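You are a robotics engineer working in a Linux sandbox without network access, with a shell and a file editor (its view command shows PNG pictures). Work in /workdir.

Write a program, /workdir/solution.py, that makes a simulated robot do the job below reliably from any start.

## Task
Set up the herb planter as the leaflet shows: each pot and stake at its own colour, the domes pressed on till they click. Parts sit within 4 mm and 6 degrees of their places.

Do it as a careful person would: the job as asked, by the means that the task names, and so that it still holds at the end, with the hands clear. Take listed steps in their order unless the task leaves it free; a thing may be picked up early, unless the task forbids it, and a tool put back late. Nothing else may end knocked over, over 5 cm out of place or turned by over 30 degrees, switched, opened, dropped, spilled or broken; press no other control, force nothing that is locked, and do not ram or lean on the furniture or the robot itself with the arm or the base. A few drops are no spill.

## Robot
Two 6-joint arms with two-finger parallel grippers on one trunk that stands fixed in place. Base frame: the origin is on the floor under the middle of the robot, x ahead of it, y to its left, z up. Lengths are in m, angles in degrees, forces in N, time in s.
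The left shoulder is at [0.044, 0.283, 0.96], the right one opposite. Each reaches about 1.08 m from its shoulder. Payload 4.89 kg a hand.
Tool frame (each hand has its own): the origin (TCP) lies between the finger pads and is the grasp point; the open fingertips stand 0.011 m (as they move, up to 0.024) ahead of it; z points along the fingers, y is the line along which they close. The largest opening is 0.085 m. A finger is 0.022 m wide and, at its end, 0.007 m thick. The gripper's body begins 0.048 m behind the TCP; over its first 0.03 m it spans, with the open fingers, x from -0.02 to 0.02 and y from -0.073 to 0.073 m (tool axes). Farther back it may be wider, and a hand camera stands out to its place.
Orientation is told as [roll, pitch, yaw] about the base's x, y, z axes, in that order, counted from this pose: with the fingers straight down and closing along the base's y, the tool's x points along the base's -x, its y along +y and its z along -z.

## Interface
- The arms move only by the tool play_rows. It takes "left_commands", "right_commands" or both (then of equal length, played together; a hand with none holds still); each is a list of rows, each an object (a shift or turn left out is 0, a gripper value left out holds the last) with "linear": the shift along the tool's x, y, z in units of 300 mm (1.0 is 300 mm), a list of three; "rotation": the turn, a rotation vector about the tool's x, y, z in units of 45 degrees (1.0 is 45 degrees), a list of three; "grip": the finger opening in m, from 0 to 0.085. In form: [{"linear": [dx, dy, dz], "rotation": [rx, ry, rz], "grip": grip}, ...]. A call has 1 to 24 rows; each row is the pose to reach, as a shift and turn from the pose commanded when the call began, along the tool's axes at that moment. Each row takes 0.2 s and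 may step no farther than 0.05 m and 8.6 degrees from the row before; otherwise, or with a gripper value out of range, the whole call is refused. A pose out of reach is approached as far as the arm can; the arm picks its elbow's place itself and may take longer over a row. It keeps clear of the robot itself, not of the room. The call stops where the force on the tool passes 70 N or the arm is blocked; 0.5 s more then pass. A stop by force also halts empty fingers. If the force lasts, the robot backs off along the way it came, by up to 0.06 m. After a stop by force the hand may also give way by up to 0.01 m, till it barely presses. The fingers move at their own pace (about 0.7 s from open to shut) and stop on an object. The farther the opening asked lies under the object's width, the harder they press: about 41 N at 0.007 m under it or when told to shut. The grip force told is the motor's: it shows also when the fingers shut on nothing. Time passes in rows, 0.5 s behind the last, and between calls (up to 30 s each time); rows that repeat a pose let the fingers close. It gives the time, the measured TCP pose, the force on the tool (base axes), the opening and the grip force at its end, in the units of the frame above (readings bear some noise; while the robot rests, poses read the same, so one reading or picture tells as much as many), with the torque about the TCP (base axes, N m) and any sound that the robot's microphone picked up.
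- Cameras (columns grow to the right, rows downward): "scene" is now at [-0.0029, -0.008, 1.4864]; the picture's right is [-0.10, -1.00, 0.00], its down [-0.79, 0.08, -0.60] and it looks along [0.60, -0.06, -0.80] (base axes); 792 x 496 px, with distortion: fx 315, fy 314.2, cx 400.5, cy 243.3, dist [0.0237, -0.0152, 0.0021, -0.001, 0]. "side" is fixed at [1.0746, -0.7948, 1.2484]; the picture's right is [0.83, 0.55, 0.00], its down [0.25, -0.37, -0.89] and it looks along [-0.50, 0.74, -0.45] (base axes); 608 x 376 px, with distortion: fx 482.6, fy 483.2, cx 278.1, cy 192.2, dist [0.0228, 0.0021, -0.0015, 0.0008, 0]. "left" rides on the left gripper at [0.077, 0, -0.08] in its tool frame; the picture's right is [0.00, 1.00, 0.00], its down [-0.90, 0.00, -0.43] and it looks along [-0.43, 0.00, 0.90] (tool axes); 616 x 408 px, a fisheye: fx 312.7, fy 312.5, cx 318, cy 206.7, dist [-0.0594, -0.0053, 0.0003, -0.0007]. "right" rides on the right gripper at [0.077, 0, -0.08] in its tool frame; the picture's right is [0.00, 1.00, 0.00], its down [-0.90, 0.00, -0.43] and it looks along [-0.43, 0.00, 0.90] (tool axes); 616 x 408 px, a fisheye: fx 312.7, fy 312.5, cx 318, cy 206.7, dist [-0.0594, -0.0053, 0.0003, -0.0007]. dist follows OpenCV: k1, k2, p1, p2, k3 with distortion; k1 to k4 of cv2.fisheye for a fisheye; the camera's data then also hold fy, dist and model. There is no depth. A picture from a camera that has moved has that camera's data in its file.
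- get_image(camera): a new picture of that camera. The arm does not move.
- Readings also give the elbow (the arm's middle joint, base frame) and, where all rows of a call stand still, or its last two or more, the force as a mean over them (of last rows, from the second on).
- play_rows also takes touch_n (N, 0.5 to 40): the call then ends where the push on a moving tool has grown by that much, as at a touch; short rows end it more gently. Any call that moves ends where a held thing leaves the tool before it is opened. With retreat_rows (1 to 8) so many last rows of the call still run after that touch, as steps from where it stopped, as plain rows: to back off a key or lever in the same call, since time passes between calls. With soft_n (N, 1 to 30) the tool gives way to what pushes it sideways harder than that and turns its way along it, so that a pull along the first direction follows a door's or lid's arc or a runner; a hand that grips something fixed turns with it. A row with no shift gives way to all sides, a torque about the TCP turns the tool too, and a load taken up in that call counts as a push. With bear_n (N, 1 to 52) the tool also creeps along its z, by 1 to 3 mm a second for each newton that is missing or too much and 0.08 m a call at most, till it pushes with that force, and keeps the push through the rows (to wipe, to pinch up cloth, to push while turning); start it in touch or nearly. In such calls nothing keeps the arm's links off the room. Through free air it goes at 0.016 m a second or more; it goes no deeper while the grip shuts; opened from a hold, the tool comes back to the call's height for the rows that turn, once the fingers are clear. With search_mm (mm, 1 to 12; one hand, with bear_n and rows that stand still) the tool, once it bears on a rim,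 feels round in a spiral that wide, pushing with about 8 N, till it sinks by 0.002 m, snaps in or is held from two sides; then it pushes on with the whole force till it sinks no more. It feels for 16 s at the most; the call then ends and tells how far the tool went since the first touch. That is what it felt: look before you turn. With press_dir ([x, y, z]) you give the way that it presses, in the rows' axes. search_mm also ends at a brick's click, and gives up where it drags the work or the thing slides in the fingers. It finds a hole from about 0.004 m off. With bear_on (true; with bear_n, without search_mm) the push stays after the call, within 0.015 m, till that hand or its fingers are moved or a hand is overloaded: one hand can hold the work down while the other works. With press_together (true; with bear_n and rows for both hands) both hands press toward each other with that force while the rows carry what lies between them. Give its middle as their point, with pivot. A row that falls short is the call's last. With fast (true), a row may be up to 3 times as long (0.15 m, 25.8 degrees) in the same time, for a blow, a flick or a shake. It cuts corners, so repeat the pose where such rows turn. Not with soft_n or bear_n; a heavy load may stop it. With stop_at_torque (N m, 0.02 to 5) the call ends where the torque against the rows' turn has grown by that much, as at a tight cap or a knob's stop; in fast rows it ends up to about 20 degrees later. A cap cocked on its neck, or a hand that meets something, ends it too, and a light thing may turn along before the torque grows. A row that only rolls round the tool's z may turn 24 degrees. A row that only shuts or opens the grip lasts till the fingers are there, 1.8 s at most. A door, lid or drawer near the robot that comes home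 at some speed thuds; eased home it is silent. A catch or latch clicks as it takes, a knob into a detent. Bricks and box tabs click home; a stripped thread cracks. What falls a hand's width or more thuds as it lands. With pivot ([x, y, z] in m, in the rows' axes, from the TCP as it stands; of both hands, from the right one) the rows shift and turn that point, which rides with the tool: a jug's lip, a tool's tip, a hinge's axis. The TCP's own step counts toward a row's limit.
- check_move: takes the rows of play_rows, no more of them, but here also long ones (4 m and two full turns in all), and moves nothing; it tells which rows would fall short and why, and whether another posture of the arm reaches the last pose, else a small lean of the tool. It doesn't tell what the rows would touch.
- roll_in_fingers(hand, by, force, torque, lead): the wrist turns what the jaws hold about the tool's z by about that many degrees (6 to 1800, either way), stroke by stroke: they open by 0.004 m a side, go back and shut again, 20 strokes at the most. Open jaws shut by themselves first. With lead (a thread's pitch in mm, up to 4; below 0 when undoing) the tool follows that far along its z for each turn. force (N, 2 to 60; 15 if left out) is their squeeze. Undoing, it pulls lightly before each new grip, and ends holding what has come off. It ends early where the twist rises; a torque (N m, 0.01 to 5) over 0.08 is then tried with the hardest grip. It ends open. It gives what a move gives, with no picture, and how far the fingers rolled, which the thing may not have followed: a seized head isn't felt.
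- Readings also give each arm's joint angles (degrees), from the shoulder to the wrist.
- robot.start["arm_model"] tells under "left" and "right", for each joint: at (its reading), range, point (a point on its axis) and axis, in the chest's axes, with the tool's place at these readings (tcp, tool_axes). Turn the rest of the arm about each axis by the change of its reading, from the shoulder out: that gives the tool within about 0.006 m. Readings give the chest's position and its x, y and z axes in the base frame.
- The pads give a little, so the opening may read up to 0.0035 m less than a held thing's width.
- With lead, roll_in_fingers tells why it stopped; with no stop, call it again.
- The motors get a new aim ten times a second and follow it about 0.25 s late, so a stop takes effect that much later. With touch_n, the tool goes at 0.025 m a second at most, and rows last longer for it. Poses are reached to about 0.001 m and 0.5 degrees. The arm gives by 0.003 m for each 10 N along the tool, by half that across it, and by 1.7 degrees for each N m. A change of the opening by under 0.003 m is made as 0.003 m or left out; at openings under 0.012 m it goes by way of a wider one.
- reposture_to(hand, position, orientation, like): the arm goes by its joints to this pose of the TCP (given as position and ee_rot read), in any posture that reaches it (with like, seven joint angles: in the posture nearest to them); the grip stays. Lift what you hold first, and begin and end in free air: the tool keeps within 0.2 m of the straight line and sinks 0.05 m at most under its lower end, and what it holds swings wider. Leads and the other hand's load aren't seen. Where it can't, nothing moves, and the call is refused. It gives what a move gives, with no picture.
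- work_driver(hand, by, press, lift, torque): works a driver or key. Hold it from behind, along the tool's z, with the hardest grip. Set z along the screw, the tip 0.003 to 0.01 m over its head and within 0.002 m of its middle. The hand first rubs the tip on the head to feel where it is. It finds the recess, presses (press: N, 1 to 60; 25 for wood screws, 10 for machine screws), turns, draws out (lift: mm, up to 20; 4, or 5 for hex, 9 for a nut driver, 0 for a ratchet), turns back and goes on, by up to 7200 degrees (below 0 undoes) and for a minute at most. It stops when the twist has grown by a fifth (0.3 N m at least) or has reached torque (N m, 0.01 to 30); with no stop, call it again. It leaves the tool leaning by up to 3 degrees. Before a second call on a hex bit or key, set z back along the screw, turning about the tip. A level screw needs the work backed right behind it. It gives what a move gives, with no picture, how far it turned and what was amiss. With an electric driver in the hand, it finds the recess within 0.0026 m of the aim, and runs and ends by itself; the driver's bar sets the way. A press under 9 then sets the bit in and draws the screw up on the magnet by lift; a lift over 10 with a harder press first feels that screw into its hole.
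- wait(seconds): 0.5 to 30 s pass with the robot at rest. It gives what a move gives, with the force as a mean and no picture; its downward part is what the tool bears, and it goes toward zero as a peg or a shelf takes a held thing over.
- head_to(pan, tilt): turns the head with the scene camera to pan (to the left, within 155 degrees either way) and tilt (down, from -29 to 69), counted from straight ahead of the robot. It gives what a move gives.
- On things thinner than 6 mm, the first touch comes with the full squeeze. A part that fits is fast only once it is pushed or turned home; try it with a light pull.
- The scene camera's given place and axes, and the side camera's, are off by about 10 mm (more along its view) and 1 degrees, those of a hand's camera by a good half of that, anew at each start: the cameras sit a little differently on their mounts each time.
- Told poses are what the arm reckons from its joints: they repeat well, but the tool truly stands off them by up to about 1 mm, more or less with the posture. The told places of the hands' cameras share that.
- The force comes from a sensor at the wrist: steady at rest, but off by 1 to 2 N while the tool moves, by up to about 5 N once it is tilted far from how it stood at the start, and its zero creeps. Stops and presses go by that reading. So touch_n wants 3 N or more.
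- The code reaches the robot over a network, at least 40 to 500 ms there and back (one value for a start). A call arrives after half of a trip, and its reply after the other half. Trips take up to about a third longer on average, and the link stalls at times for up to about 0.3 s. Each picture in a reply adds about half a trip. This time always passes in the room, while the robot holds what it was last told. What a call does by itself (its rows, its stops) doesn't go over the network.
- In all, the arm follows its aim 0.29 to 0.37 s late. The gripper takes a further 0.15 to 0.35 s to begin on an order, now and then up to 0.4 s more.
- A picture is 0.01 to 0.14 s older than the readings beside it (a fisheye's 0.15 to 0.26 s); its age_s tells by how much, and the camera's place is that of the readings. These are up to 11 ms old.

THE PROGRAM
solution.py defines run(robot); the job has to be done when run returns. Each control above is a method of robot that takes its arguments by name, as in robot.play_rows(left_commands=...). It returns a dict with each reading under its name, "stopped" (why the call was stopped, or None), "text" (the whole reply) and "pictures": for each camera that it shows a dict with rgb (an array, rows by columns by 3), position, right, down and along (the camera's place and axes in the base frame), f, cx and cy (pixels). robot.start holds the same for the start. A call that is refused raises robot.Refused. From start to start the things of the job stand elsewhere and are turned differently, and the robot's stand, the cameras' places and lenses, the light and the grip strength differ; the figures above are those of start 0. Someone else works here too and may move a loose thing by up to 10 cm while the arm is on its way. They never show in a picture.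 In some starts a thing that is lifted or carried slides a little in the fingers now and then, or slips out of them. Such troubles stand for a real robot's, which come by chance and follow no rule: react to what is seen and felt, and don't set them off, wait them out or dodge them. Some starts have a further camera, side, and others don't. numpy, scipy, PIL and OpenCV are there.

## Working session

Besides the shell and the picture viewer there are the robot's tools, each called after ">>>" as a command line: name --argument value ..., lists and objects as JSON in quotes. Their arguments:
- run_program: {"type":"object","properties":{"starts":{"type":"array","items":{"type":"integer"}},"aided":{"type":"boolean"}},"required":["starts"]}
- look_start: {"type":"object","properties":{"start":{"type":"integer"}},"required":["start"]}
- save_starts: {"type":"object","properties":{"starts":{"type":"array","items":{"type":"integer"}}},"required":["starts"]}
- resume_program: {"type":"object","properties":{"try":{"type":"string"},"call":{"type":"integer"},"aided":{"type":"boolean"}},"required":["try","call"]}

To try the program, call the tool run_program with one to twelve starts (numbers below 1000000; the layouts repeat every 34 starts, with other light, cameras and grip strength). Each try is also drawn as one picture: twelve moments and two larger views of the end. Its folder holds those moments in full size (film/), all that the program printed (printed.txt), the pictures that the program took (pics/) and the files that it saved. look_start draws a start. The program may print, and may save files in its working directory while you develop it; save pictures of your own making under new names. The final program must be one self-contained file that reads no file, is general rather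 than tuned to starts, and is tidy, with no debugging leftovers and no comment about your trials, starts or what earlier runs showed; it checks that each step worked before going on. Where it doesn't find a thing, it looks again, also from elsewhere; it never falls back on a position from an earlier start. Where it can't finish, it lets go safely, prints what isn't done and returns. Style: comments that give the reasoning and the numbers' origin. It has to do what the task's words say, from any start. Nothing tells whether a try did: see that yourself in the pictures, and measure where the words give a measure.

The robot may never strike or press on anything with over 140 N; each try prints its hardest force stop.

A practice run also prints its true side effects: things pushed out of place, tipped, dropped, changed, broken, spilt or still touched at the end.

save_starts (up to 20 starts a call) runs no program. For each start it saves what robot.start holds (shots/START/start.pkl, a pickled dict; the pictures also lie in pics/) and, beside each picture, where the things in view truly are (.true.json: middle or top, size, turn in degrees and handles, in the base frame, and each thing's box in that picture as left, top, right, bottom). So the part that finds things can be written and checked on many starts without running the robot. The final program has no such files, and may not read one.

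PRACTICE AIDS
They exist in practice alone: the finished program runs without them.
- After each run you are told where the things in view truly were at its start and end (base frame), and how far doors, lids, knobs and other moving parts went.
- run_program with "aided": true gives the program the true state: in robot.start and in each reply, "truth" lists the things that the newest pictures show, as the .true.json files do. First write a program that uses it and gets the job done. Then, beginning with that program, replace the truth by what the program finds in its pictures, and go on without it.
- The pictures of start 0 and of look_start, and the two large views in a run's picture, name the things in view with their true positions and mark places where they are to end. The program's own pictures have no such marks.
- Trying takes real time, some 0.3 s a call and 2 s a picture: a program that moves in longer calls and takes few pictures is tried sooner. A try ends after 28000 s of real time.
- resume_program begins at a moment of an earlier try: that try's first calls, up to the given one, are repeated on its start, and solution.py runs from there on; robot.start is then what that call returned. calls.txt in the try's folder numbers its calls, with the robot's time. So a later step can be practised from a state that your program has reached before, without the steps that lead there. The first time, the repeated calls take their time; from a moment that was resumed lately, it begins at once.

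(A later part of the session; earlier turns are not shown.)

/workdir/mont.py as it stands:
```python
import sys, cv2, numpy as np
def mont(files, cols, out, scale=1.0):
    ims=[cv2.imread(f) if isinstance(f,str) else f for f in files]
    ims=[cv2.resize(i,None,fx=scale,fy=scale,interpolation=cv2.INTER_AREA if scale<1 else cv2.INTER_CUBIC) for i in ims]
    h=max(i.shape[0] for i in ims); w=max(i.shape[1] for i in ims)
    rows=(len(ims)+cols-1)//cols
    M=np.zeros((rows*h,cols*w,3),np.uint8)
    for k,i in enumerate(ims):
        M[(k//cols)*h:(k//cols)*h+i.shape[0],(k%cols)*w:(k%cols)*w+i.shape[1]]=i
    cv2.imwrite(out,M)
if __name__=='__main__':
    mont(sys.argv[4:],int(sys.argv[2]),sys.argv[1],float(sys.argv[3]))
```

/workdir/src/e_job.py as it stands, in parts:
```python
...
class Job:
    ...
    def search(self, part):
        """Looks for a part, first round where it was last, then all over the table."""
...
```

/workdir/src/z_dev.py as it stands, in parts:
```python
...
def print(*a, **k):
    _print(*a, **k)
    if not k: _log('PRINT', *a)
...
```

```bash
cd /workdir && grep -v "candidate\| found " runs/018_start9/log.txt | cut -c1-260 | head -40
```

```text
[31 65s p7] calibrated deck [  0.0   0.0 767.9] t0.0 y-0.0 q0.74 [77 72 69 77 67 77 77 71] [ 4.0  7.3 -0.5][-0.1  0.0  0.3] ERR[ 1.2  0.0 -1.1] t0 y-0
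[60 122s p15] calibrated deck [ -2.3   1.0 768.2] t0.0 y0.1 q0.75 [77 73 70 78 75 77 77 71] [-1.6  2.1  8.1][-0.2 -0.1 -0.3] ERR[-1.1  1.0 -0.8] t0 y-0
[86 172s p23] PRINT no grasp reaches the deck
[86 172s p23] plan mast cost 17.4 left [295.5 279.8 779.2] r[-35.0  35.0  85.0] -> [  1.5 182.8 928.9] r[ 36.0 -35.0  87.0]
[88 208s p23] TEXT ['the left forearm leant on something, up to 26 N', 'hardest press of base, trunk or arm so far: 38 N']
[89 208s p24] hover mast [295.6 331.2 764.4] t90.1 y0.1 q0.66 [66]  ERR[ 1.3  0.1 -1.7] t90 y-0
[89 208s p24] hover2 mast [295.7 331.3 765.5] t90.1 y0.1 q0.68 [61 64 64 85]  ERR[ 1.3  0.3 -0.8] t90 y-0
[90 209s p24] TEXT ['the left forearm leant on something, up to 62 N', 'hardest press of base, trunk or arm so far: 70 N', 'stops so far: 1', 'stopped in row 1 (left hand): the arm was blocked (forearm on something outside); the commanded pose is now the measu
[91 210s p24] TEXT ['the left forearm leant on something, up to 14 N', 'hardest press of base, trunk or arm so far: 70 N', 'stops so far: 1']
[91 210s p24] PRINT the left arm was held up
[91 210s p24] trouble mast
[92 212s p24] TEXT ['the left forearm leant on something, up to 14 N', 'hardest press of base, trunk or arm so far: 70 N', 'stops so far: 1']
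[93 213s p24] TEXT ['the left forearm leant on something, up to 13 N', 'hardest press of base, trunk or arm so far: 70 N', 'stops so far: 1']
[95 219s p24] TEXT ['hardest press of base, trunk or arm so far: 70 N', 'stops so far: 1']
[96 220s p24] TEXT ['hardest press of base, trunk or arm so far: 70 N', 'stops so far: 1']
[99 226s p25] TEXT ['hardest press of base, trunk or arm so far: 70 N', 'stops so far: 1']
[102 232s p26] TEXT ['hardest press of base, trunk or arm so far: 70 N', 'stops so far: 1']
[103 233s p26] TEXT ['hardest press of base, trunk or arm so far: 70 N', 'stops so far: 1']
[106 238s p27] TEXT ['hardest press of base, trunk or arm so far: 70 N', 'stops so far: 1']
[107 238s p28] searching mast 4
[107 238s p28] plan mast cost 24.2 left [295.9 280.1 777.3] r[-35.0  35.0  85.0] -> [  1.5 182.8 928.9] r[ 36.0 -35.0  87.0]
[109 246s p28] TEXT ['the left forearm leant on something, up to 44 N', 'hardest press of base, trunk or arm so far: 70 N', 'stops so far: 1']
[110 246s p29] hover mast [295.5 330.8 763.8] t90.1 y0.2 q0.67 [66]  ERR[ 1.4 -0.2 -2.3] t90 y-0
[110 246s p29] hover2 mast [295.7 331.1 764.0] t90.1 y0.2 q0.59 [62 61 49 62]  ERR[ 1.5  0.1 -2.2] t90 y-0
[111 248s p29] TEXT ['the left forearm leant on something, up to 74 N', 'hardest press of base, trunk or arm so far: 71 N', 'stops so far: 2', 'stopped in row 1 (left hand): the arm was blocked (forearm on something outside); the commanded pose is now the meas
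[112 249s p29] TEXT ['the left forearm leant on something, up to 8 N', 'hardest press of base, trunk or arm so far: 71 N', 'stops so far: 2']
[112 249s p29] PRINT the left arm was held up
[112 249s p29] trouble mast
[113 250s p29] TEXT ['the left forearm leant on something, up to 10 N', 'hardest press of base, trunk or arm so far: 71 N', 'stops so far: 2']
[114 252s p29] TEXT ['the left forearm leant on something, up to 10 N', 'hardest press of base, trunk or arm so far: 71 N', 'stops so far: 2']
[116 258s p29] TEXT ['hardest press of base, trunk or arm so far: 71 N', 'stops so far: 2']
[117 259s p29] TEXT ['hardest press of base, trunk or arm so far: 71 N', 'stops so far: 2']
[120 264s p30] TEXT ['hardest press of base, trunk or arm so far: 71 N', 'stops so far: 2']
[123 271s p31] TEXT ['hardest press of base, trunk or arm so far: 71 N', 'stops so far: 2']
[124 272s p31] TEXT ['hardest press of base, trunk or arm so far: 71 N', 'stops so far: 2']
[127 277s p32] TEXT ['hardest press of base, trunk or arm so far: 71 N', 'stops so far: 2']
[128 277s p33] searching mast 4
[128 277s p33] plan mast cost 31.0 left [296.0 280.1 777.2] r[-35.0  35.0  85.0] -> [  1.5 182.8 928.9] r[ 36.0 -35.0  87.0]
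[130 284s p33] TEXT ['the left forearm leant on something, up to 40 N', 'hardest press of base, trunk or arm so far: 71 N', 'stops so far: 2']
[131 284s p34] hover mast [295.4 331.5 764.0] t90.0 y0.2 q0.64 [64]  ERR[ 1.3  0.5 -1.9] t90 y-0
```

```bash
cd /workdir && grep -v "candidate" runs/018_start6/log.txt | awk -F'[][ ]' '$2>=222 && $2<=233' | cut -c1-200; sed -n 223,232p runs/018_start6/calls.txt; grep -h "thud" runs/018_start*/log.txt | grep TEXT | cut -c1-100; grep -c "thud" runs/018_start*/log.txt; python mont.py v/a.png 3 0.85 runs/018_start6/s044.png runs/018_start6/s047.png runs/018_start6/s048.png
```

```text
[222 511s p46] gripped dome for the purple pot [345.1 -45.2 786.2] r[15.0 17.0 27.0] F [ 0.4  0.4 -1.0] op 49.9 ['heard: snap']
[225 518s p46] MOVED clear dome [-44.0 141.0 846.0] -> [ 46.0 142.0 885.0] t1 y26
[225 518s p47] held dome for the purple pot [ 44.7 140.4 862.9] t0.0 y39.9 q0.22 [22] slide[1.3 0.0 1.1][-0.1 -0.4  0.0] q0.13/0.22 ERR[-1.4 -1.2  1.4] t1 y26
[225 518s p47] base deck [  1.0 132.8 817.0] t0.2 y0.0 q0.65 [64] d[ 0.2 -0.3  0.0][ 0.0 -0.0  0.0] ERR[ 0.1 -0.5  0.0] t0 y-0
[227 524s p47] TEXT ['heard: thud']
[227 524s p47] peck dome for the purple pot [0.0 0.0] [ 0.3 -0.2  1.7] F [0.8 0.7 0.0] op 50.7 ['heard: thud']
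[228 526s p47] TEXT ['heard: thud']
[228 526s p47] peck dome for the purple pot [0.0 0.0] [ 0.2 -0.0  1.7] F [0.9 1.0 0.1] op 50.7 ['heard: thud', 'heard: thud']
[229 527s p47] peck dome for the purple pot [0.0 0.0] [0.1 0.3 1.4] F [-0.8  0.1  8.5] op 50.7 ['heard: thud', 'heard: thud']
[232 532s p47] MOVED basil seedling pot [-107.0  142.0  816.0] -> [-612.0 -141.0  822.0] t90 y207
[232 532s p47] MOVED clear dome [-107.0  142.0  845.0] -> [-44.0 142.0 845.0] t0 y-3
[232 532s p47] MOVED clear dome [ 46.0 142.0 885.0] -> [ 48.0 142.0 846.0] t0 y26
[232 532s p47] MOVED clear dome [341.0 -43.0 771.0] -> [-599.0 -167.0  822.0] t90 y27
[232 532s p48] base deck [  0.6 133.6 817.0] t0.2 y-0.0 q0.62 [62] d[-0.4  0.9 -0.1][ 0.0  0.0 -0.0] ERR[-0.3  0.3 -0.0] t0 y-0
[232 532s p48] check dome for the purple pot [ 47.3 141.9 824.0] t1.7 y40.5 q0.61 [60] off[1.7 0.2 2.2][ 0.6 -1.7  0.5] ERR[-0.9  0.1  1.5] t0 y26
223 512.4 s play_rows
224 518.2 s play_rows
225 518.6 s get_image
226 521.6 s play_rows
227 523.9 s play_rows
228 525.6 s play_rows
229 527.1 s play_rows
230 529.7 s play_rows
231 532.4 s play_rows
232 532.8 s get_image
[247 488s p52] TEXT ['heard: thud']
[227 524s p47] TEXT ['heard: thud']
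[228 526s p47] TEXT ['heard: thud']
runs/018_start0/log.txt:0
runs/018_start1/log.txt:0
runs/018_start10/log.txt:0
runs/018_start11/log.txt:2
runs/018_start13/log.txt:0
runs/018_start3/log.txt:0
runs/018_start4/log.txt:0
runs/018_start5/log.txt:0
runs/018_start6/log.txt:8
runs/018_start7/log.txt:0
runs/018_start8/log.txt:0
runs/018_start9/log.txt:0
```

View /workdir/v/a.png

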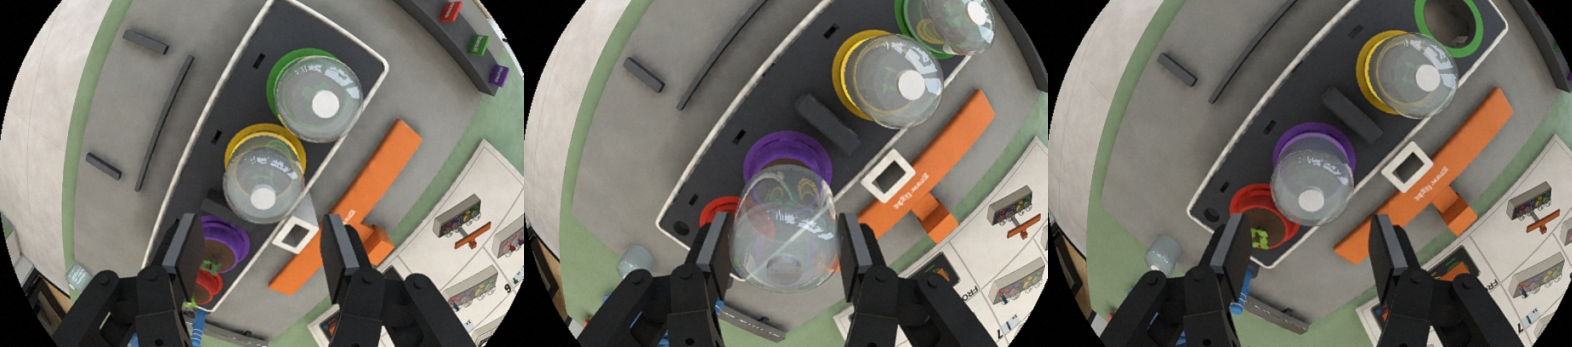

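```bash
cd /workdir && grep " found " runs/018_start9/log.txt | head -17| cut -c1-150; for s in 0 7 8; do echo == $s; c=$(grep "doesn't go in" runs/018_start$s/log.txt | head -1 | sed 's/.*PRINT the \(.*\) doesn.*/\1/'); grep "$c\|base deck" runs/018_start$s/log.txt | grep -v "candidate\| found " | sed -n "/plan $c/,\$p" | head -12 | cut -c1-170; done; echo == 5;  sed -n '/plan mast/,$p' runs/018_start5/log.txt | head -14 | cut -c1-170
```

```text
[60 122s p15] found tank [ -4.5 260.2 816.8] t0.1 y-178.2 q0.40 [10 58 40]  
[86 172s p23] found green pot [-225.2   91.5  749.1] t1.5 y-0.4 q0.56 [66 52 40]  ERR[ 1.9 -0.1 -2.0] t0 y-66
[86 172s p23] found yellow pot [-315.3   -1.3  752.3] t0.9 y-0.8 q0.48 [49 45]  ERR[2.1 2.3 1.3] t0 y114
[86 172s p23] found purple pot [-325.6   89.2  750.0] t1.3 y0.6 q0.50 [55 40]  ERR[ 1.4  0.5 -1.0] t0 y-123
[86 172s p23] found dome for the green pot [309.1  80.4 750.7] t4.8 y-1.0 q0.54 [52 55 37]  ERR[3.2 0.0 0.1] t0 y-0
[86 172s p23] found dome for the yellow pot [222.5  82.0 751.5] t0.4 y-1.4 q0.51 [60 28 41]  ERR[1.4 0.9 1.0] t0 y-0
[86 172s p23] found dome for the purple pot [-123.2  403.7  752.3] t10.6 y-0.5 q0.27 [25 25 31]  ERR[-342.3  326.3    1.4] t0 y-0
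[86 172s p23] found dome for the red pot [125.5  79.5 754.9] t7.2 y1.1 q0.25 [28 21 27]  ERR[-93.8   0.6   4.2] t0 y-0
[86 172s p23] found green stake [-259.3  264.3  749.7] t0.2 y-0.3 q0.70 [70 71 68]  ERR[ 1.1  0.5 -1.3] t0 y-0
[86 172s p23] found yellow stake [-259.3  167.9  747.8] t0.2 y-0.0 q0.71 [73 74 66]  ERR[ 1.4  0.1 -3.2] t0 y-0
[86 172s p23] found purple stake [-259.3  312.5  748.8] t0.1 y-0.4 q0.63 [ 0 67 61]  ERR[ 0.9  0.8 -2.2] t0 y-0
[86 172s p23] found red stake [-259.1  216.2  748.4] t0.2 y0.3 q0.74 [66 80 74]  ERR[ 1.4  0.4 -2.6] t0 y-0
[86 172s p23] found gauge [223.0 181.9 749.0] t0.2 y0.9 q0.63 [68 57 63]  ERR[ 1.5  0.5 -1.5] t0 y-0
[86 172s p23] found mast [295.6 331.4 765.9] t90.1 y-0.1 q0.70 [69 59 85]  ERR[ 1.0  0.4 -0.2] t90 y-0
[86 172s p23] found lamp [  7.2 372.6 754.0] t0.1 y2.0 q0.55 [55]  ERR[-4.5 49.8  3.0] t0 y-178
[107 238s p28] found mast [295.8 331.7 763.9] t90.1 y0.1 q0.60 [63 51 65]  ERR[ 1.5  0.6 -2.2] t90 y-0
[128 277s p33] found mast [295.9 331.7 763.7] t90.0 y0.1 q0.59 [66 51 61]  ERR[ 1.6  0.7 -2.2] t90 y-0
== 0
[271 528s p56] plan yellow stake cost 5.1 right [-262.3  161.7  815.8] r[ 11.0 -12.0  89.0] -> [-46.1  94.4 852.0] r[ 12.0 -12.0  90.0]
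[274 532s p57] hover yellow stake [-260.7  166.8  751.1] t0.2 y-0.3 q0.80 [79]  ERR[-0.8  0.1  0.1] t0 y-0
[274 532s p57] hover2 yellow stake [-260.8  166.3  751.6] t0.2 y-0.6 q0.61 [77 57 53 46]  ERR[-1.0 -0.4  0.6] t0 y-0
[278 540s p57] gripped yellow stake [-261.2  161.5  817.1] r[ 12.0 -12.0  88.0] F [-0.6  0.6 -0.4] op 30.0 []
[281 547s p58] held yellow stake [-46.2 104.2 828.5] t2.6 y1.0 q0.49 [48] slide[-0.5 -0.1  1.6][ 0.1 -2.2 -0.5] q0.40/0.49 ERR[-0.4  0.8 -0.6] t0 y2
[281 547s p58] base deck [ -1.1 132.6 817.0] t0.6 y0.4 q0.68 [67] d[ 0.5 -0.2 -0.3][-0.0 -0.0  0.0] ERR[-0.6  0.8  0.0] t0 y-0
[284 551s p58] peck yellow stake [0.0 0.0] [-0.4  0.7 29.4] F [-0.3  0.7  1.3] op 30.0 []
[287 554s p58] peck yellow stake [0.0 0.0] [-0.1 -0.1 29.6] F [-1.1  0.6  0.8] op 30.0 []
[291 559s p58] peck yellow stake [0.3 0.3] [ 0.6  1.2 29.3] F [0.1 0.9 0.3] op 30.0 []
[295 564s p58] peck yellow stake [0.3 0.3] [-0.1  0.8 29.5] F [-0.3  0.7  1.1] op 30.0 []
[299 569s p58] peck yellow stake [0.3 0.2] [ 0.2  0.1 29.5] F [ 0.4 -0.3  0.9] op 30.0 []
[303 574s p58] peck yellow stake [ 0.1 -0.6] [-0.4 -0.5 29.5] F [-0.4  0.6  1.0] op 30.0 []
== 7
[253 461s p50] plan green stake cost 5.6 right [-260.9  257.8  814.7] r[ 12.0 -12.0  89.0] -> [-108.6   95.3  851.9] r[ 11.0 -11.0  89.0]
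[256 466s p51] hover green stake [-261.3  263.2  750.1] t0.3 y-0.0 q0.66 [65]  ERR[ 0.0  1.2 -0.9] t0 y0
[256 466s p51] hover2 green stake [-261.2  262.9  750.4] t0.3 y0.1 q0.52 [61 61 49 28]  ERR[ 0.2  0.9 -0.6] t0 y0
[260 473s p51] gripped green stake [-261.3  257.8  815.5] r[ 12.0 -12.0  90.0] F [-0.1  0.8 -0.2] op 30.0 ['heard: snap']
[263 479s p52] held green stake [-109.4   99.9  829.3] t0.4 y-0.4 q0.24 [24] slide[-0.2  0.2 -0.2][-0.1  0.0  0.1] q0.24/0.24 ERR[-0.2  1.3  0.3] t1 y0
[263 479s p52] base deck [ -0.3 131.4 816.7] t0.4 y-0.1 q0.35 [34] d[ 0.3 -1.0 -0.1][0.0 0.0 0.1] ERR[-0.7 -0.7 -0.3] t0 y0
[266 483s p52] peck green stake [0.0 0.0] [ 0.4 -0.5 29.5] F [-0.4  0.8  0.6] op 30.0 []
[270 487s p52] peck green stake [0.0 0.2] [-0.5  0.5 29.5] F [0.2 0.7 0.0] op 30.0 []
[274 492s p52] peck green stake [0.1 0.2] [ 0.3  0.0 29.4] F [0.1 0.5 0.3] op 30.0 []
[278 496s p52] peck green stake [-0.7 -0.1] [-1.0 -0.0 29.6] F [-0.1  1.1  0.5] op 30.0 []
[282 500s p52] peck green stake [-0.2 -0.1] [ 0.0 -0.7 29.4] F [-0.1  0.2  0.9] op 30.0 []
[286 505s p52] peck green stake [-0.3 -0.1] [-0.5  0.3 29.3] F [0.1 0.9 0.4] op 30.0 []
== 8
[268 512s p53] plan yellow stake cost 5.2 right [-260.7  163.8  815.8] r[ 12.0 -12.0  89.0] -> [-45.2  96.0 852.0] r[ 12.0 -11.0  89.0]
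[271 516s p54] hover yellow stake [-260.4  168.8  751.0] t0.3 y-0.3 q0.81 [80]  ERR[-0.5  1.0 -0.0] t0 y-0
[271 516s p54] hover2 yellow stake [-260.4  168.9  750.9] t0.3 y-0.5 q0.74 [79 71 70 71]  ERR[-0.6  1.1 -0.1] t0 y-0
[275 524s p54] gripped yellow stake [-260.4  163.7  815.1] r[ 12.0 -12.0  89.0] F [0.1 0.3 0.3] op 29.9 []
[278 530s p55] held yellow stake [-45.5 100.9 830.1] t0.3 y-0.4 q0.46 [45] slide[-0.2  0.0 -0.2][ 0.0 -0.0 -0.0] q0.46/0.49 ERR[-0.4  2.0 -0.9] t1 y-0
[278 530s p55] base deck [  0.5 133.3 817.1] t0.3 y-0.1 q0.05 [5] d[ 0.6 -0.2  0.1][ 0.0  0.0 -0.0] ERR[-0.5  1.2  0.1] t0 y-0
[281 534s p55] peck yellow stake [0.0 0.0] [-0.9 -0.1 29.0] F [-0.1  1.0  0.5] op 29.9 []
[281 534s p55] pinned yellow stake [-45.5 100.6 831.1] t0.7 y-0.4 q0.45 [45] high -1.0 ERR[-0.5  1.1 14.1] t1 y-0
[285 539s p55] peck yellow stake [0.1 0.0] [-0.0 -0.2 29.9] F [-0.3  0.2  0.8] op 29.9 []
[289 544s p55] peck yellow stake [0.0 0.5] [-0.2  0.6 29.8] F [-0.2  0.7  1.1] op 29.9 []
[293 548s p55] peck yellow stake [0.3 0.1] [ 0.1  0.1 29.6] F [-0.4  0.7  1.2] op 29.9 []
[297 553s p55] peck yellow stake [ 0.1 -0.7] [-0.1 -1.0 29.7] F [ 0.2 -0.1  1.2] op 29.9 []
== 5
[328 616s p64] plan mast cost 16.7 right [293.7 182.5 778.6] r[ 35.0  35.0 -85.0] -> [ -1.9 182.7 929.2] r[ 35.0 -35.0  85.0]
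[333 632s p65] hover mast [294.8 130.6 765.5] t90.1 y-179.7 q0.61 [61]  ERR[-1.2 -0.3 -0.7] t90 y-0
[333 632s p65] hover2 mast [294.6 131.5 764.2] t90.0 y-179.8 q0.59 [54 59 76 42]  ERR[-1.2  0.7 -1.8] t90 y-0
[337 640s p65] gripped mast [294.4 183.1 777.4] r[ 35.0  35.0 -84.0] F [-0.6  3.7  2.2] op 22.1 []
[341 649s p65] MOVED lamp mast [295.0 230.0 766.0] -> [ -1.0 194.0 933.0] t1 y180
[341 649s p66] held mast [ -1.7 196.6 831.4] t0.1 y-0.0 q0.67 [66] slide[-0.0  0.3  0.0][-0.0 -0.1  0.1] q0.67/0.68 ERR[-0.7  2.0 -1.6] t1 y180
[341 649s p66] base tank [ -0.5 131.8 815.6] t0.1 y0.2 q0.76 [76] d[ 1.2 -0.3 -0.0][-0.0 -0.0  0.0] 
[344 653s p66] peck mast [0.0 0.0] [ 0.6  0.6 38.7] F [-0.8  4.2  2.6] op 22.1 []
[348 658s p66] peck mast [-0.1  0.0] [-0.3 -0.2 38.7] F [-1.1  2.7  2.1] op 22.1 []
[352 663s p66] peck mast [-0.2  0.6] [-0.4  2.8 37.2] F [-1.4  2.8  0.0] op 22.1 []
[356 668s p66] peck mast [-0.2  0.6] [ 0.3  0.4 38.6] F [-0.8  3.2  2.2] op 22.1 []
[360 672s p66] peck mast [ 0.5 -0.5] [-0.0 -0.3 38.8] F [-0.6  2.7  1.9] op 22.1 []
[364 677s p66] peck mast [-0.6  0.5] [-0.4  0.8 38.6] F [-1.4  3.3  1.9] op 22.1 []
[368 681s p66] peck mast [ 0.8 -0.3] [ 0.7  0.9 38.7] F [-0.9  3.2  2.4] op 22.1 []
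```

```bash
cd /workdir && cat > stat.py <<'E'
import sys,re,glob
run=sys.argv[1]
for f in sorted(glob.glob(f'runs/{run}_start*/log.txt')):
    out=[]; pecks={}
    for l in open(f):
        m=re.search(r'\] peck (.*?) \[',l)
        if m: pecks[m[1]]=pecks.get(m[1],0)+1
        m=re.search(r'\] held (.*?) \[.*slide\[(.*?)\]\[(.*?)\] q(\S+) ERR\[(.*?)\] t(\d+)',l)
        if m:
            s=list(map(float,m[2].split())); r=list(map(float,m[3].split())); e=list(map(float,m[5].split()))
            if max(map(abs,s))>1.8 or max(map(abs,r))>1.8 or max(map(abs,e))>2.2 or int(m[6])>2: out.append(f'   {l[:16]} held {m[1]} s{s} r{r} q{m[4]} E{e} t{m[6]}')
        if 'left the tool' in l and 'TEXT' in l or 'leant' in l or 'CHECK' in l: out.append('   '+l.strip()[:140])
        m=re.search(r'\] hover (.*?) \[.* q(\S+) ',l)
        if m and float(m[2])<0.33: out.append('   '+l.strip()[:140])
    print(f.split('/')[1],{k[:14]:v for k,v in pecks.items() if v>3}); print('\n'.join(out[:12]))
E
python stat.py 018
```

```text
018_start0 {'yellow stake': 48, 'red stake': 6}
   [172 348s p40] h held dome for the green pot s[0.8, 0.2, 1.9] r[0.0, -1.7, -0.0] q0.10/0.38 E[0.5, -0.7, 2.2] t1
   [194 392s p43] h held dome for the yellow pot s[-0.0, 0.3, 0.1] r[-0.1, -0.1, 0.0] q0.14/0.20 E[-0.7, -0.0, 6.7] t1
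   [281 547s p58] h held yellow stake s[-0.5, -0.1, 1.6] r[0.1, -2.2, -0.5] q0.40/0.49 E[-0.4, 0.8, -0.6] t0
   [346 625s p59] h held yellow stake s[0.1, 0.1, 0.0] r[-0.0, 0.2, -0.0] q0.42/0.47 E[-0.9, 2.0, -1.2] t5
   [412 705s p60] h held yellow stake s[0.4, 0.0, 0.4] r[-0.0, 3.0, -0.1] q0.19/0.41 E[-0.5, 1.5, -0.2] t8
018_start1 {}
   [171 334s p40] h held dome for the green pot s[-2.1, -0.1, -0.0] r[-0.0, 2.7, 0.0] q0.14/0.27 E[1.0, 1.2, 0.7] t0
   [261 506s p55] h held green stake s[0.2, 0.0, 2.6] r[0.0, 1.7, -0.1] q0.19/0.40 E[-0.3, -0.6, 0.5] t0
   [365 701s p73] h held lamp s[-0.4, 0.3, 8.0] r[-0.3, 3.6, 0.9] q0.04/0.25 E[0.1, 0.4, -0.2] t5
018_start10 {}

018_start11 {'yellow stake': 5}
   [176 342s p40] h held dome for the green pot s[2.0, -0.1, -1.4] r[-0.1, -2.6, 0.0] q0.13/0.20 E[-0.0, -2.4, 2.1] t0
   [246 486s p52] h held dome for the red pot s[0.2, 0.2, 0.1] r[0.0, 0.0, 0.0] q0.11/0.10 E[0.4, 0.8, 0.2] t4
   [396 774s p76] h held lamp s[-0.2, 0.2, 0.2] r[-0.1, -0.1, 0.0] q0.62/0.56 E[-0.2, 1.0, -2.7] t1
018_start13 {'dome for the g': 4}
   [176 350s p41] h held dome for the green pot s[0.2, -0.0, 4.3] r[-0.0, 0.0, -0.0] q0.10/0.24 E[-0.2, -0.2, -4.9] t4
   [218 420s p46] hover dome for the purple pot [224.0  80.6 749.5] t3.6 y1.2 q0.06 [5]  ERR[30.9 90.4 -1.1] t0 y-0
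   [263 504s p55] h held dome for the red pot s[1.3, 0.0, -1.4] r[0.0, 2.4, 0.0] q0.23/0.29 E[-1.5, -0.4, 2.6] t3
   [358 666s p70] h held gauge s[-1.4, 0.1, 2.0] r[-0.1, -0.5, -0.3] q0.45/0.53 E[-0.4, 0.0, -3.8] t0
018_start3 {}

018_start4 {}
   [124 271s p31] h held yellow pot s[-0.4, -0.2, -0.1] r[0.1, 0.2, 0.0] q0.59/0.62 E[-1.6, -1.1, 2.4] t0
   [174 372s p40] h held dome for the green pot s[2.5, 0.4, -1.8] r[-0.0, -2.2, 0.0] q0.30/0.37 E[1.2, -1.5, 2.3] t1
   [221 472s p46] h held dome for the purple pot s[1.5, -0.0, -0.9] r[-0.2, -2.1, -0.1] q0.28/0.34 E[-2.1, -1.3, 2.5] t0
   [244 516s p49] h held dome for the red pot s[1.8, 0.1, -1.4] r[-0.1, -2.5, -0.1] q0.15/0.32 E[-2.2, -1.0, 2.3] t1
018_start5 {'mast': 48}
   [107 222s p27] TEXT ['stopped in row 5 (right hand): the held thing left the tool; the commanded pose is now the measured one']
   [131 264s p33] h held yellow pot s[1.3, 0.3, 4.0] r[0.0, 0.3, -0.0] q0.05/0.61 E[-1.7, -0.2, 0.9] t1
   [407 726s p67] h held mast s[0.0, 0.1, -0.0] r[0.0, -0.0, -0.3] q0.68/0.69 E[-0.9, 2.6, -1.6] t0
018_start6 {}
   [359 823s p68] h held mast s[0.3, -0.0, 1.6] r[0.0, -3.7, -0.0] q0.46/0.71 E[0.2, 1.1, -0.4] t4
018_start7 {'deck': 5, 'green stake': 48}
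   [176 330s p40] h held dome for the green pot s[2.1, -0.2, -2.2] r[-0.1, -2.6, -0.0] q0.16/0.23 E[-2.0, -1.9, 2.4] t1
   [328 550s p53] h held green stake s[0.1, 0.2, 0.1] r[-0.1, -0.0, 0.1] q0.26/0.28 E[-0.2, 1.6, -0.9] t3
   [393 621s p54] h held green stake s[-0.2, -0.0, -0.1] r[0.0, -0.2, 0.0] q0.39/0.27 E[-0.2, 2.0, -0.8] t4
   [501 766s p63] h held purple stake s[-0.2, 0.1, 1.1] r[-0.1, 1.9, 0.2] q0.17/0.30 E[-0.0, 0.2, -0.0] t0
   [561 880s p72] h held mast s[2.0, 0.1, 2.0] r[-0.0, -3.2, 0.0] q0.52/0.70 E[-0.3, 1.0, -1.9] t3
   [587 927s p75] h held lamp s[2.1, 0.4, 5.9] r[-0.3, -2.2, -0.9] q0.13/0.61 E[1.6, 1.5, -1.5] t1
018_start8 {'yellow stake': 48}
   [344 608s p56] h held yellow stake s[-0.5, -0.0, -0.4] r[0.0, -0.4, 0.0] q0.54/0.39 E[-0.5, 2.0, -0.3] t5
   [409 683s p57] h held yellow stake s[-1.6, -0.0, -0.9] r[0.0, 4.6, -0.1] q0.33/0.50 E[-0.5, 1.5, 0.1] t9
   [583 971s p75] h held lamp s[0.3, -0.1, 2.3] r[0.1, -0.7, -0.2] q0.52/0.59 E[-0.0, 0.9, -1.2] t1
018_start9 {}
   [88 208s p23] TEXT ['the left forearm leant on something, up to 26 N', 'hardest press of base, trunk or arm so far: 38 N']
   [90 209s p24] TEXT ['the left forearm leant on something, up to 62 N', 'hardest press of base, trunk or arm so far: 70 N', 'stops so far: 1'
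   [91 210s p24] TEXT ['the left forearm leant on something, up to 14 N', 'hardest press of base, trunk or arm so far: 70 N', 'stops so far: 1'
   [92 212s p24] TEXT ['the left forearm leant on something, up to 14 N', 'hardest press of base, trunk or arm so far: 70 N', 'stops so far: 1'
   [93 213s p24] TEXT ['the left forearm leant on something, up to 13 N', 'hardest press of base, trunk or arm so far: 70 N', 'stops so far: 1'
   [109 246s p28] TEXT ['the left forearm leant on something, up to 44 N', 'hardest press of base, trunk or arm so far: 70 N', 'stops so far: 1
   [111 248s p29] TEXT ['the left forearm leant on something, up to 74 N', 'hardest press of base, trunk or arm so far: 71 N', 'stops so far: 2
   [112 249s p29] TEXT ['the left forearm leant on something, up to 8 N', 'hardest press of base, trunk or arm so far: 71 N', 'stops so far: 2'
   [113 250s p29] TEXT ['the left forearm leant on something, up to 10 N', 'hardest press of base, trunk or arm so far: 71 N', 'stops so far: 2
   [114 252s p29] TEXT ['the left forearm leant on something, up to 10 N', 'hardest press of base, trunk or arm so far: 71 N', 'stops so far: 2
   [130 284s p33] TEXT ['the left forearm leant on something, up to 40 N', 'hardest press of base, trunk or arm so far: 71 N', 'stops so far: 2
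   [132 286s p34] TEXT ['the left forearm leant on something, up to 75 N', 'hardest press of base, trunk or arm so far: 72 N', 'stops so far: 3
```

```bash
cd /workdir; ls; wc -l src/*; cat src/a_geom.py
```

```text
cal2.npy
dev.py
dv.py
kin.py
lib0.py
lib1.py
m0.py
m2.pkl
mk.sh
mkdev.sh
mont.py
old
pics
runs
shots
solution.py
src
start0
stat.py
t1.py
t10.py
t11.py
t12.py
t2.py
t3.py
t4.py
t5.py
t6.py
t7.py
t8.py
t9.py
truth.py
v
  150 src/a_geom.py
  173 src/b_parts.py
  269 src/c_vision.py
  173 src/d_arm.py
  461 src/e_job.py
  100 src/z_dev.py
 1326 total
"""Sets up the herb planter in the leaflet's order: deck, pots, domes, stakes, gauge, mast, lamp.

Lengths are in mm and angles in degrees; poses are 4x4 matrices. Only the Arm class talks to
the robot in its own units. The sizes of the parts were measured on the kit; where they lie is
found in the pictures each time.
"""
import collections
import contextlib
import dataclasses
import functools
import itertools

import cv2
import numpy as np
from scipy import ndimage
from scipy.spatial import ConvexHull
from scipy.spatial.transform import Rotation

# ---------------------------------------------------------------------------------- geometry

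X, Y, Z = np.eye(3)
norm, inv = np.linalg.norm, np.linalg.inv


def pose(position=(0, 0, 0), axes=np.eye(3)):
    T = np.eye(4)
    T[:3, :3], T[:3, 3] = axes, position
    return T


def shift(x=0, y=0, z=0):
    return pose((x, y, z))


def turn(axis, degrees=1.0):
    return pose(axes=Rotation.from_rotvec(np.multiply(axis, degrees), degrees=True).as_matrix())


def step(six):
    """A small move, given as a shift and a rotation vector."""
    return pose(six[:3]) @ turn(six[3:])


def rotvec(T):
    return Rotation.from_matrix(T[:3, :3]).as_rotvec(degrees=True)


def apply(T, points):
    return np.asarray(points, float) @ T[:3, :3].T + T[:3, 3]


def unit(v):
    return v / (norm(v, axis=-1, keepdims=True) + 1e-12)


def angle(a, b):
    return np.degrees(np.arccos(np.clip(unit(a) @ unit(b), -1, 1)))


def heading(T):
    return np.degrees(np.arctan2(T[1, 0], T[0, 0]))


def level(T):
    """The same place and heading, standing upright."""
    return pose(T[:3, 3]) @ turn(Z, heading(T))


# The tool with its fingers straight down, closing along y; its camera is then on the -x side.
DOWN = turn(Y, 180)


class Solid:
    """A convex piece of a thing: its bounding planes, and its edges cut into short bits.

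    tone is the direction in RGB in which the piece differs from what lies round it, if known.
    """

    def __init__(self, corners, tone=(0, 0, 0), flat=False):
        corners = np.array(corners, float)
        hull = ConvexHull(corners)
        normals = hull.equations[:, :3]
        self.planes, self.flat = np.unique(hull.equations.round(5), axis=0), flat
        bits = []
        for face, neighbours in enumerate(hull.neighbors):
            for k, other in enumerate(neighbours):
                if other > face and normals[face] @ normals[other] < 0.9999:
                    a, b = corners[np.delete(hull.simplices[face], k)]
                    n = int(np.ceil(norm(b - a) / 6))
                    bits += [(a + (b - a) * (i + 0.5) / n, (b - a) / n, normals[face],
                              normals[other], tone) for i in range(n)]
        self.bits = np.array(bits, float)

    def distance(self, points):
        """Never more than the true distance of each point; below zero inside."""
        return (points @ self.planes[:, :3].T + self.planes[:, 3]).max(1)

    def hides(self, points, eye, grow):
        """Whether the solid, grown by so much, lies between each point and the eye."""
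        outside = points @ self.planes[:, :3].T + self.planes[:, 3] - grow
        rate = (eye - points) @ self.planes[:, :3].T + 1e-9
        cross = -outside / rate
        enter = np.where(rate < 0, cross, 0).max(1).clip(0)
        return enter < np.where(rate > 0, cross, 1).min(1).clip(None, 1)


def box(xs, ys, zs, **look):
    return Solid(list(itertools.product(xs, ys, zs)), **look)


def circle(r, x=0, y=0, z=0, sides=36):
    a = np.linspace(0, 2 * np.pi, sides, endpoint=False)
    r = r * (1 + (np.pi / sides) ** 2 / 4)  # edge middles and corners then err equally
    return np.c_[x + r * np.cos(a), y + r * np.sin(a), z + 0 * a]


def oblong(width, depth, x=0, y=0, z=0):
    return np.array([(x + i * width / 2, y + j * depth / 2, z) for i in (-1, 1) for j in (-1, 1)])


def lathe(profile, sides=36, **look):
    """A round piece from its (radius, height) pairs."""
    return Solid(np.concatenate([circle(r, z=z, sides=sides) for r, z in profile]), **look)


def mark(outline, tone):
    """A printed patch or the mouth of a hole: only its outline shows, and only from above."""
    return Solid(np.r_[outline, [outline.mean(0) - Z]], tone, flat=True)


class Shape:
    """A thing as it shows in pictures. Its bulk adds what is in the way but has no plain edges."""

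    def __init__(self, *solids, more=None):
        self.bulk = Shape(*solids, more) if more else self
        self.solids = [s for s in solids if not s.flat]
        self.bits = np.concatenate([s.bits for s in solids])
        self.printed = np.concatenate([np.full(len(s.bits), s.flat) for s in solids])
        self.points = self.bits[:, 0]
        self.cores = np.array([s.bits[:, 0].mean(0) for s in self.solids])
        self.centre = (self.points.min(0) + self.points.max(0)) / 2
        self.radius = norm(self.points - self.centre, axis=1).max()

    def distance(self, points):
        return np.min([s.distance(points) for s in self.solids], 0)

    def hides(self, points, eye, grow):
        return np.any([s.hides(points, eye, grow) for s in self.solids], 0)
```

```bash
cd /workdir; cat src/b_parts.py
```

```text
# ----------------------------------------------------------------------------------- the kit

def chroma(*rgb):
    return unit(np.array(rgb, float) - np.mean(rgb))


LIGHT = unit(np.ones(3))
TONE = {"green": chroma(50, 140, 45), "yellow": chroma(225, 180, 35),
        "purple": chroma(110, 55, 160), "red": chroma(200, 45, 40),
        "blue": chroma(45, 110, 175), "orange": chroma(225, 110, 45)}

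# Deck frame: the middle of its top, x along the rings, y away from the stakes' slots.
RING_X = {"green": -108, "yellow": -45, "purple": 45, "red": 108}
RING_Y, SLOT_Y, GAUGE_XY = 8, -33, (141, -28)
DECK = Shape(
    box((-155, 155), (-45, 45), (-10, 0), tone=-LIGHT),
    box((-6, 6), (-18, 26), (0, 18)),
    mark(circle(7.5, *GAUGE_XY, sides=16), -LIGHT),
    *[mark(oblong(11, 3.6, x, SLOT_Y), -LIGHT) for x in RING_X.values()],
    *[mark(circle(r, x, RING_Y), sign * TONE[colour])
      for colour, x in RING_X.items() for r, sign in ((30.5, 1), (23, -1))])

# Tank frame: the middle of its rim, y toward the mast's socket.
SOCKET_Y = 64.3
TANK = Shape(
    *[box((-159, 159), (47 * s, 50 * s), (-65, 0), tone=LIGHT) for s in (-1, 1)],
    *[box((156 * s, 159 * s), (-47, 47), (-65, 0), tone=LIGHT) for s in (-1, 1)],
    box((-17.25, 17.25), (50, SOCKET_Y + 14.25), (-65, 4), tone=LIGHT),
    mark(oblong(22.8, 14.8, 0, SOCKET_Y, 4), -LIGHT))
# The leaflet leans behind the kit; the hands keep out of this wedge (tank frame).
LEAFLET = Shape(*[Solid([(x + dx, y, z) for dx in (0, 48) for y, z in ((235, -70), (350, 230), (400, -70))])
                  for x in range(-240, 240, 48)])

# The parts lie on the kit's board or close beside it (tank frame).
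AREA = box((-375, 530), (-240, 300), (-90, 100))
# Upright stakes and the gauge stand in holders, which hide their lowest 30 mm.
HOLDER = Shape(box((-13, 13), (-13, 13), (-1, 29.5)))


# The other parts' frames: the middle of the foot, z up as the part stands in the planter.
def pot_shape(tone):
    seedling = lathe([(15, 52), (15, 70)], sides=12)
    return Shape(lathe([(17, 0), (22, 36)], tone=tone), lathe([(26, 36), (26, 41)], tone=tone),
                 lathe([(22, 41), (22, 52)], tone=tone), mark(circle(19.5, z=53), -tone), more=seedling)


def stake_shape(tone):
    stem = np.r_[oblong(1, 3), oblong(10, 3, z=7), oblong(10, 3, z=30)]
    return Shape(Solid(stem, tone), box((-15, 15), (-1.5, 1.5), (30, 56), tone=tone))


DOME = Shape(lathe([(25.3, 0), (25.3, 30), (24, 35.5), (20.5, 39.5), (15, 41.5)]),
             lathe([(6.5, 41), (6.5, 46.9)], sides=12), mark(circle(7, z=47), LIGHT))
GAUGE = Shape(lathe([(7, 0), (7, 89)], sides=20, tone=TONE["blue"]),
              lathe([(9.5, 55), (9.5, 59)], sides=20, tone=TONE["blue"]))
MAST = Shape(box((-11, 11), (-7, 7), (0, 200)))
LAMP = Shape(box((-17, 17), (-13, 13), (0, 34), tone=TONE["orange"]),
             box((-14, 14), (-38, -13), (0, 12), tone=TONE["orange"]),
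             box((-135, 135), (-74.7, -36.7), (0, 12), tone=TONE["orange"]))


# ------------------------------------------------------------------------------- the gripper

def fingertip(opening):
    """How far the tips stand ahead of the TCP: 11 mm open, 24 mm shut, on 57.5 mm links."""
    return np.sqrt(57.5 ** 2 - (opening / 2 - 5.5) ** 2) - 33


@functools.lru_cache(None)
def gripper(opening):
    """The gripper's shape in the tool frame: its body, fingers and links."""
    pad, tip, span = opening / 2, fingertip(opening), min(73, 64 + opening / 7)
    solids = [box((-20, 20), (-span, span), (-90, -48))]
    finger = [(0, 0), (7, 0), (13.5, 8), (13.5, 38), (0, 38)]  # (off the pad, behind the tip)
    link = [(0, 36), (14, 24), (32, 40), (span - pad, tip + 48), (12 - pad, tip + 48)]
    for side in (-1, 1):
        for outline, half in ((finger, 11), (link, 19)):
            solids.append(Solid([(x, side * (pad + y), tip - z)
                                 for x in (-half, half) for y, z in outline]))
    return Shape(*solids)


@functools.lru_cache(None)
def hand(opening):
    """The gripper with the wrist and the camera's bracket behind it."""
    return Shape(*gripper(opening).solids, lathe([(40, -200), (40, -85)], sides=12),
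                 box((-55, 98), (-25, 25), (-125, -82)))


# ------------------------------------------------------------------------------- the parts

Grasp = collections.namedtuple("Grasp", "tool width squeeze cost")


def grasps(point, below, width, closings, leans, give=85, cost=0):
    """Tool poses in a part's frame, aimed at a point, with the fingers' lowest corner so far
    below it. They close along the part's y turned by a closing, to give mm under the width."""
    found = []
    for lean, closing in itertools.product(leans, closings):
        bite = (below - 11 * abs(np.sin(np.radians(lean)))) / np.cos(np.radians(lean))
        tool = (shift(*point) @ turn(Z, closing) @ turn(Y, lean) @ DOWN
                @ shift(z=bite - fingertip(width)))
        found.append(Grasp(tool, width, max(0, width - give), cost + 0.2 * abs(lean)))
    return found


@dataclasses.dataclass(eq=False)
class Part:
    name: str
    shape: Shape
    cue: str            # what it stands out by in a picture
    rest: np.ndarray    # how it lies on the board, from the board's top
    cuts: tuple         # heights over the board at which its outline is plain
    tilt: float         # how far it may lean from that
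    base: "Part" = None  # what it goes into
    seat: np.ndarray = None  # its place in the base's frame
    depth: float = 0    # its way from the first possible touch to the seat
    hover: float = 0    # a height over the seat from which its foot and the hole both show
    play: tuple = ()    # half its clearance along x and y
    grasps: list = ()
    twins: tuple = (np.eye(4),)  # the turns that leave it looking the same
    lift: float = 12    # how far it has to rise before it is free to go sideways
    pose: np.ndarray = None
    last: np.ndarray = None  # where it was last known to be
    views: list = ()    # the views that show it at that pose
    placed: bool = False

    @property
    def centre(self):
        return apply(self.pose, self.shape.centre)

    @property
    def goal(self):
        return self.base.pose @ self.seat


ROUND = tuple(turn(Z, a) for a in range(0, 360, 10))
BAR = tuple(end @ turn(Z, a) for end in (np.eye(4), shift(z=200) @ turn(X, 180)) for a in (0, 180))


def make_parts():
    """The tank, then the parts in the order of the leaflet."""
    flat = np.eye(4)
    tank = Part("tank", TANK, "light", shift(z=65), (63,), 0.1)
    deck = Part("deck", DECK, "dark", shift(z=18), (16,), 0.2, tank, shift(z=1), 9, 25, (1, 2),
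                grasps((0, 2, 10), 7, 12, (90, 270), (0, -15, 15)))
    pots = [Part(f"{colour} pot", pot_shape(TONE[colour]), colour, flat, (39,), 3,
                 deck, shift(x, RING_Y, -36), 36, 50, (1, 1),
                 grasps((0, 0, 47), 5, 44, (0,), (0, -15, 15), give=3), ROUND)
            for colour, x in RING_X.items()]
    # A dome has to pass over the seedling, 29 mm above the pot's flange.
    domes = [Part(f"dome for the {colour} pot", DOME, "light", flat, (45,), 10,
                  deck, shift(x, RING_Y, 5), 11, 42, (1, 1),
                  grasps((0, 0, 26), 11, 50, (0,), range(-45, 46, 15), give=3), ROUND)
             for colour, x in RING_X.items()]
    # Held by their edges, the stakes leave the fingers room beside the domes.
    stakes = [Part(f"{colour} stake", stake_shape(TONE[colour]), colour, flat, (40, 50), 1,
                   deck, shift(x, SLOT_Y, -30), 30, 42, (0.5, 0.3),
                   grasps((0, 0, 47), 8, 30, (90, 270), (0, -15, 15, -30, 30), give=3), lift=36)
              for colour, x in RING_X.items()]
    gauge = Part("gauge", GAUGE, "blue", flat, (40, 86), 1, deck, shift(*GAUGE_XY, -55), 55, 67, (0.45, 0.45),
                 grasps((0, 0, 82), 8, 14, (0,), (0, -15, 15, -30, 30)), ROUND, lift=36)
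    # Taken at 45 degrees, the lying mast stands upright after half a roll of the wrist.
    mast = Part("mast", MAST, "dark", shift(z=15) @ turn(X, 90), (8, 22), 0.3,
                tank, shift(0, SOCKET_Y, -35), 39, 51, (0.4, 0.4),
                grasps((0, 0, 135), 11.5, 22, (90,), (-45,)), BAR)
    # Closing across the bar, the flat pads carry the lamp's overhang.
    lamp = Part("lamp", LAMP, "orange", flat, (10,), 0.5, mast, shift(z=169), 31, 80, (0.4, 0.4),
                grasps((0, 0, 25), 11, 26, (0, 180), range(-30, 31, 15))
                + grasps((0, 0, 22), 12, 34, (90, 270), range(-30, 31, 15), cost=8))
    return [tank, deck, *pots, *domes, *stakes, gauge, mast, lamp]
```

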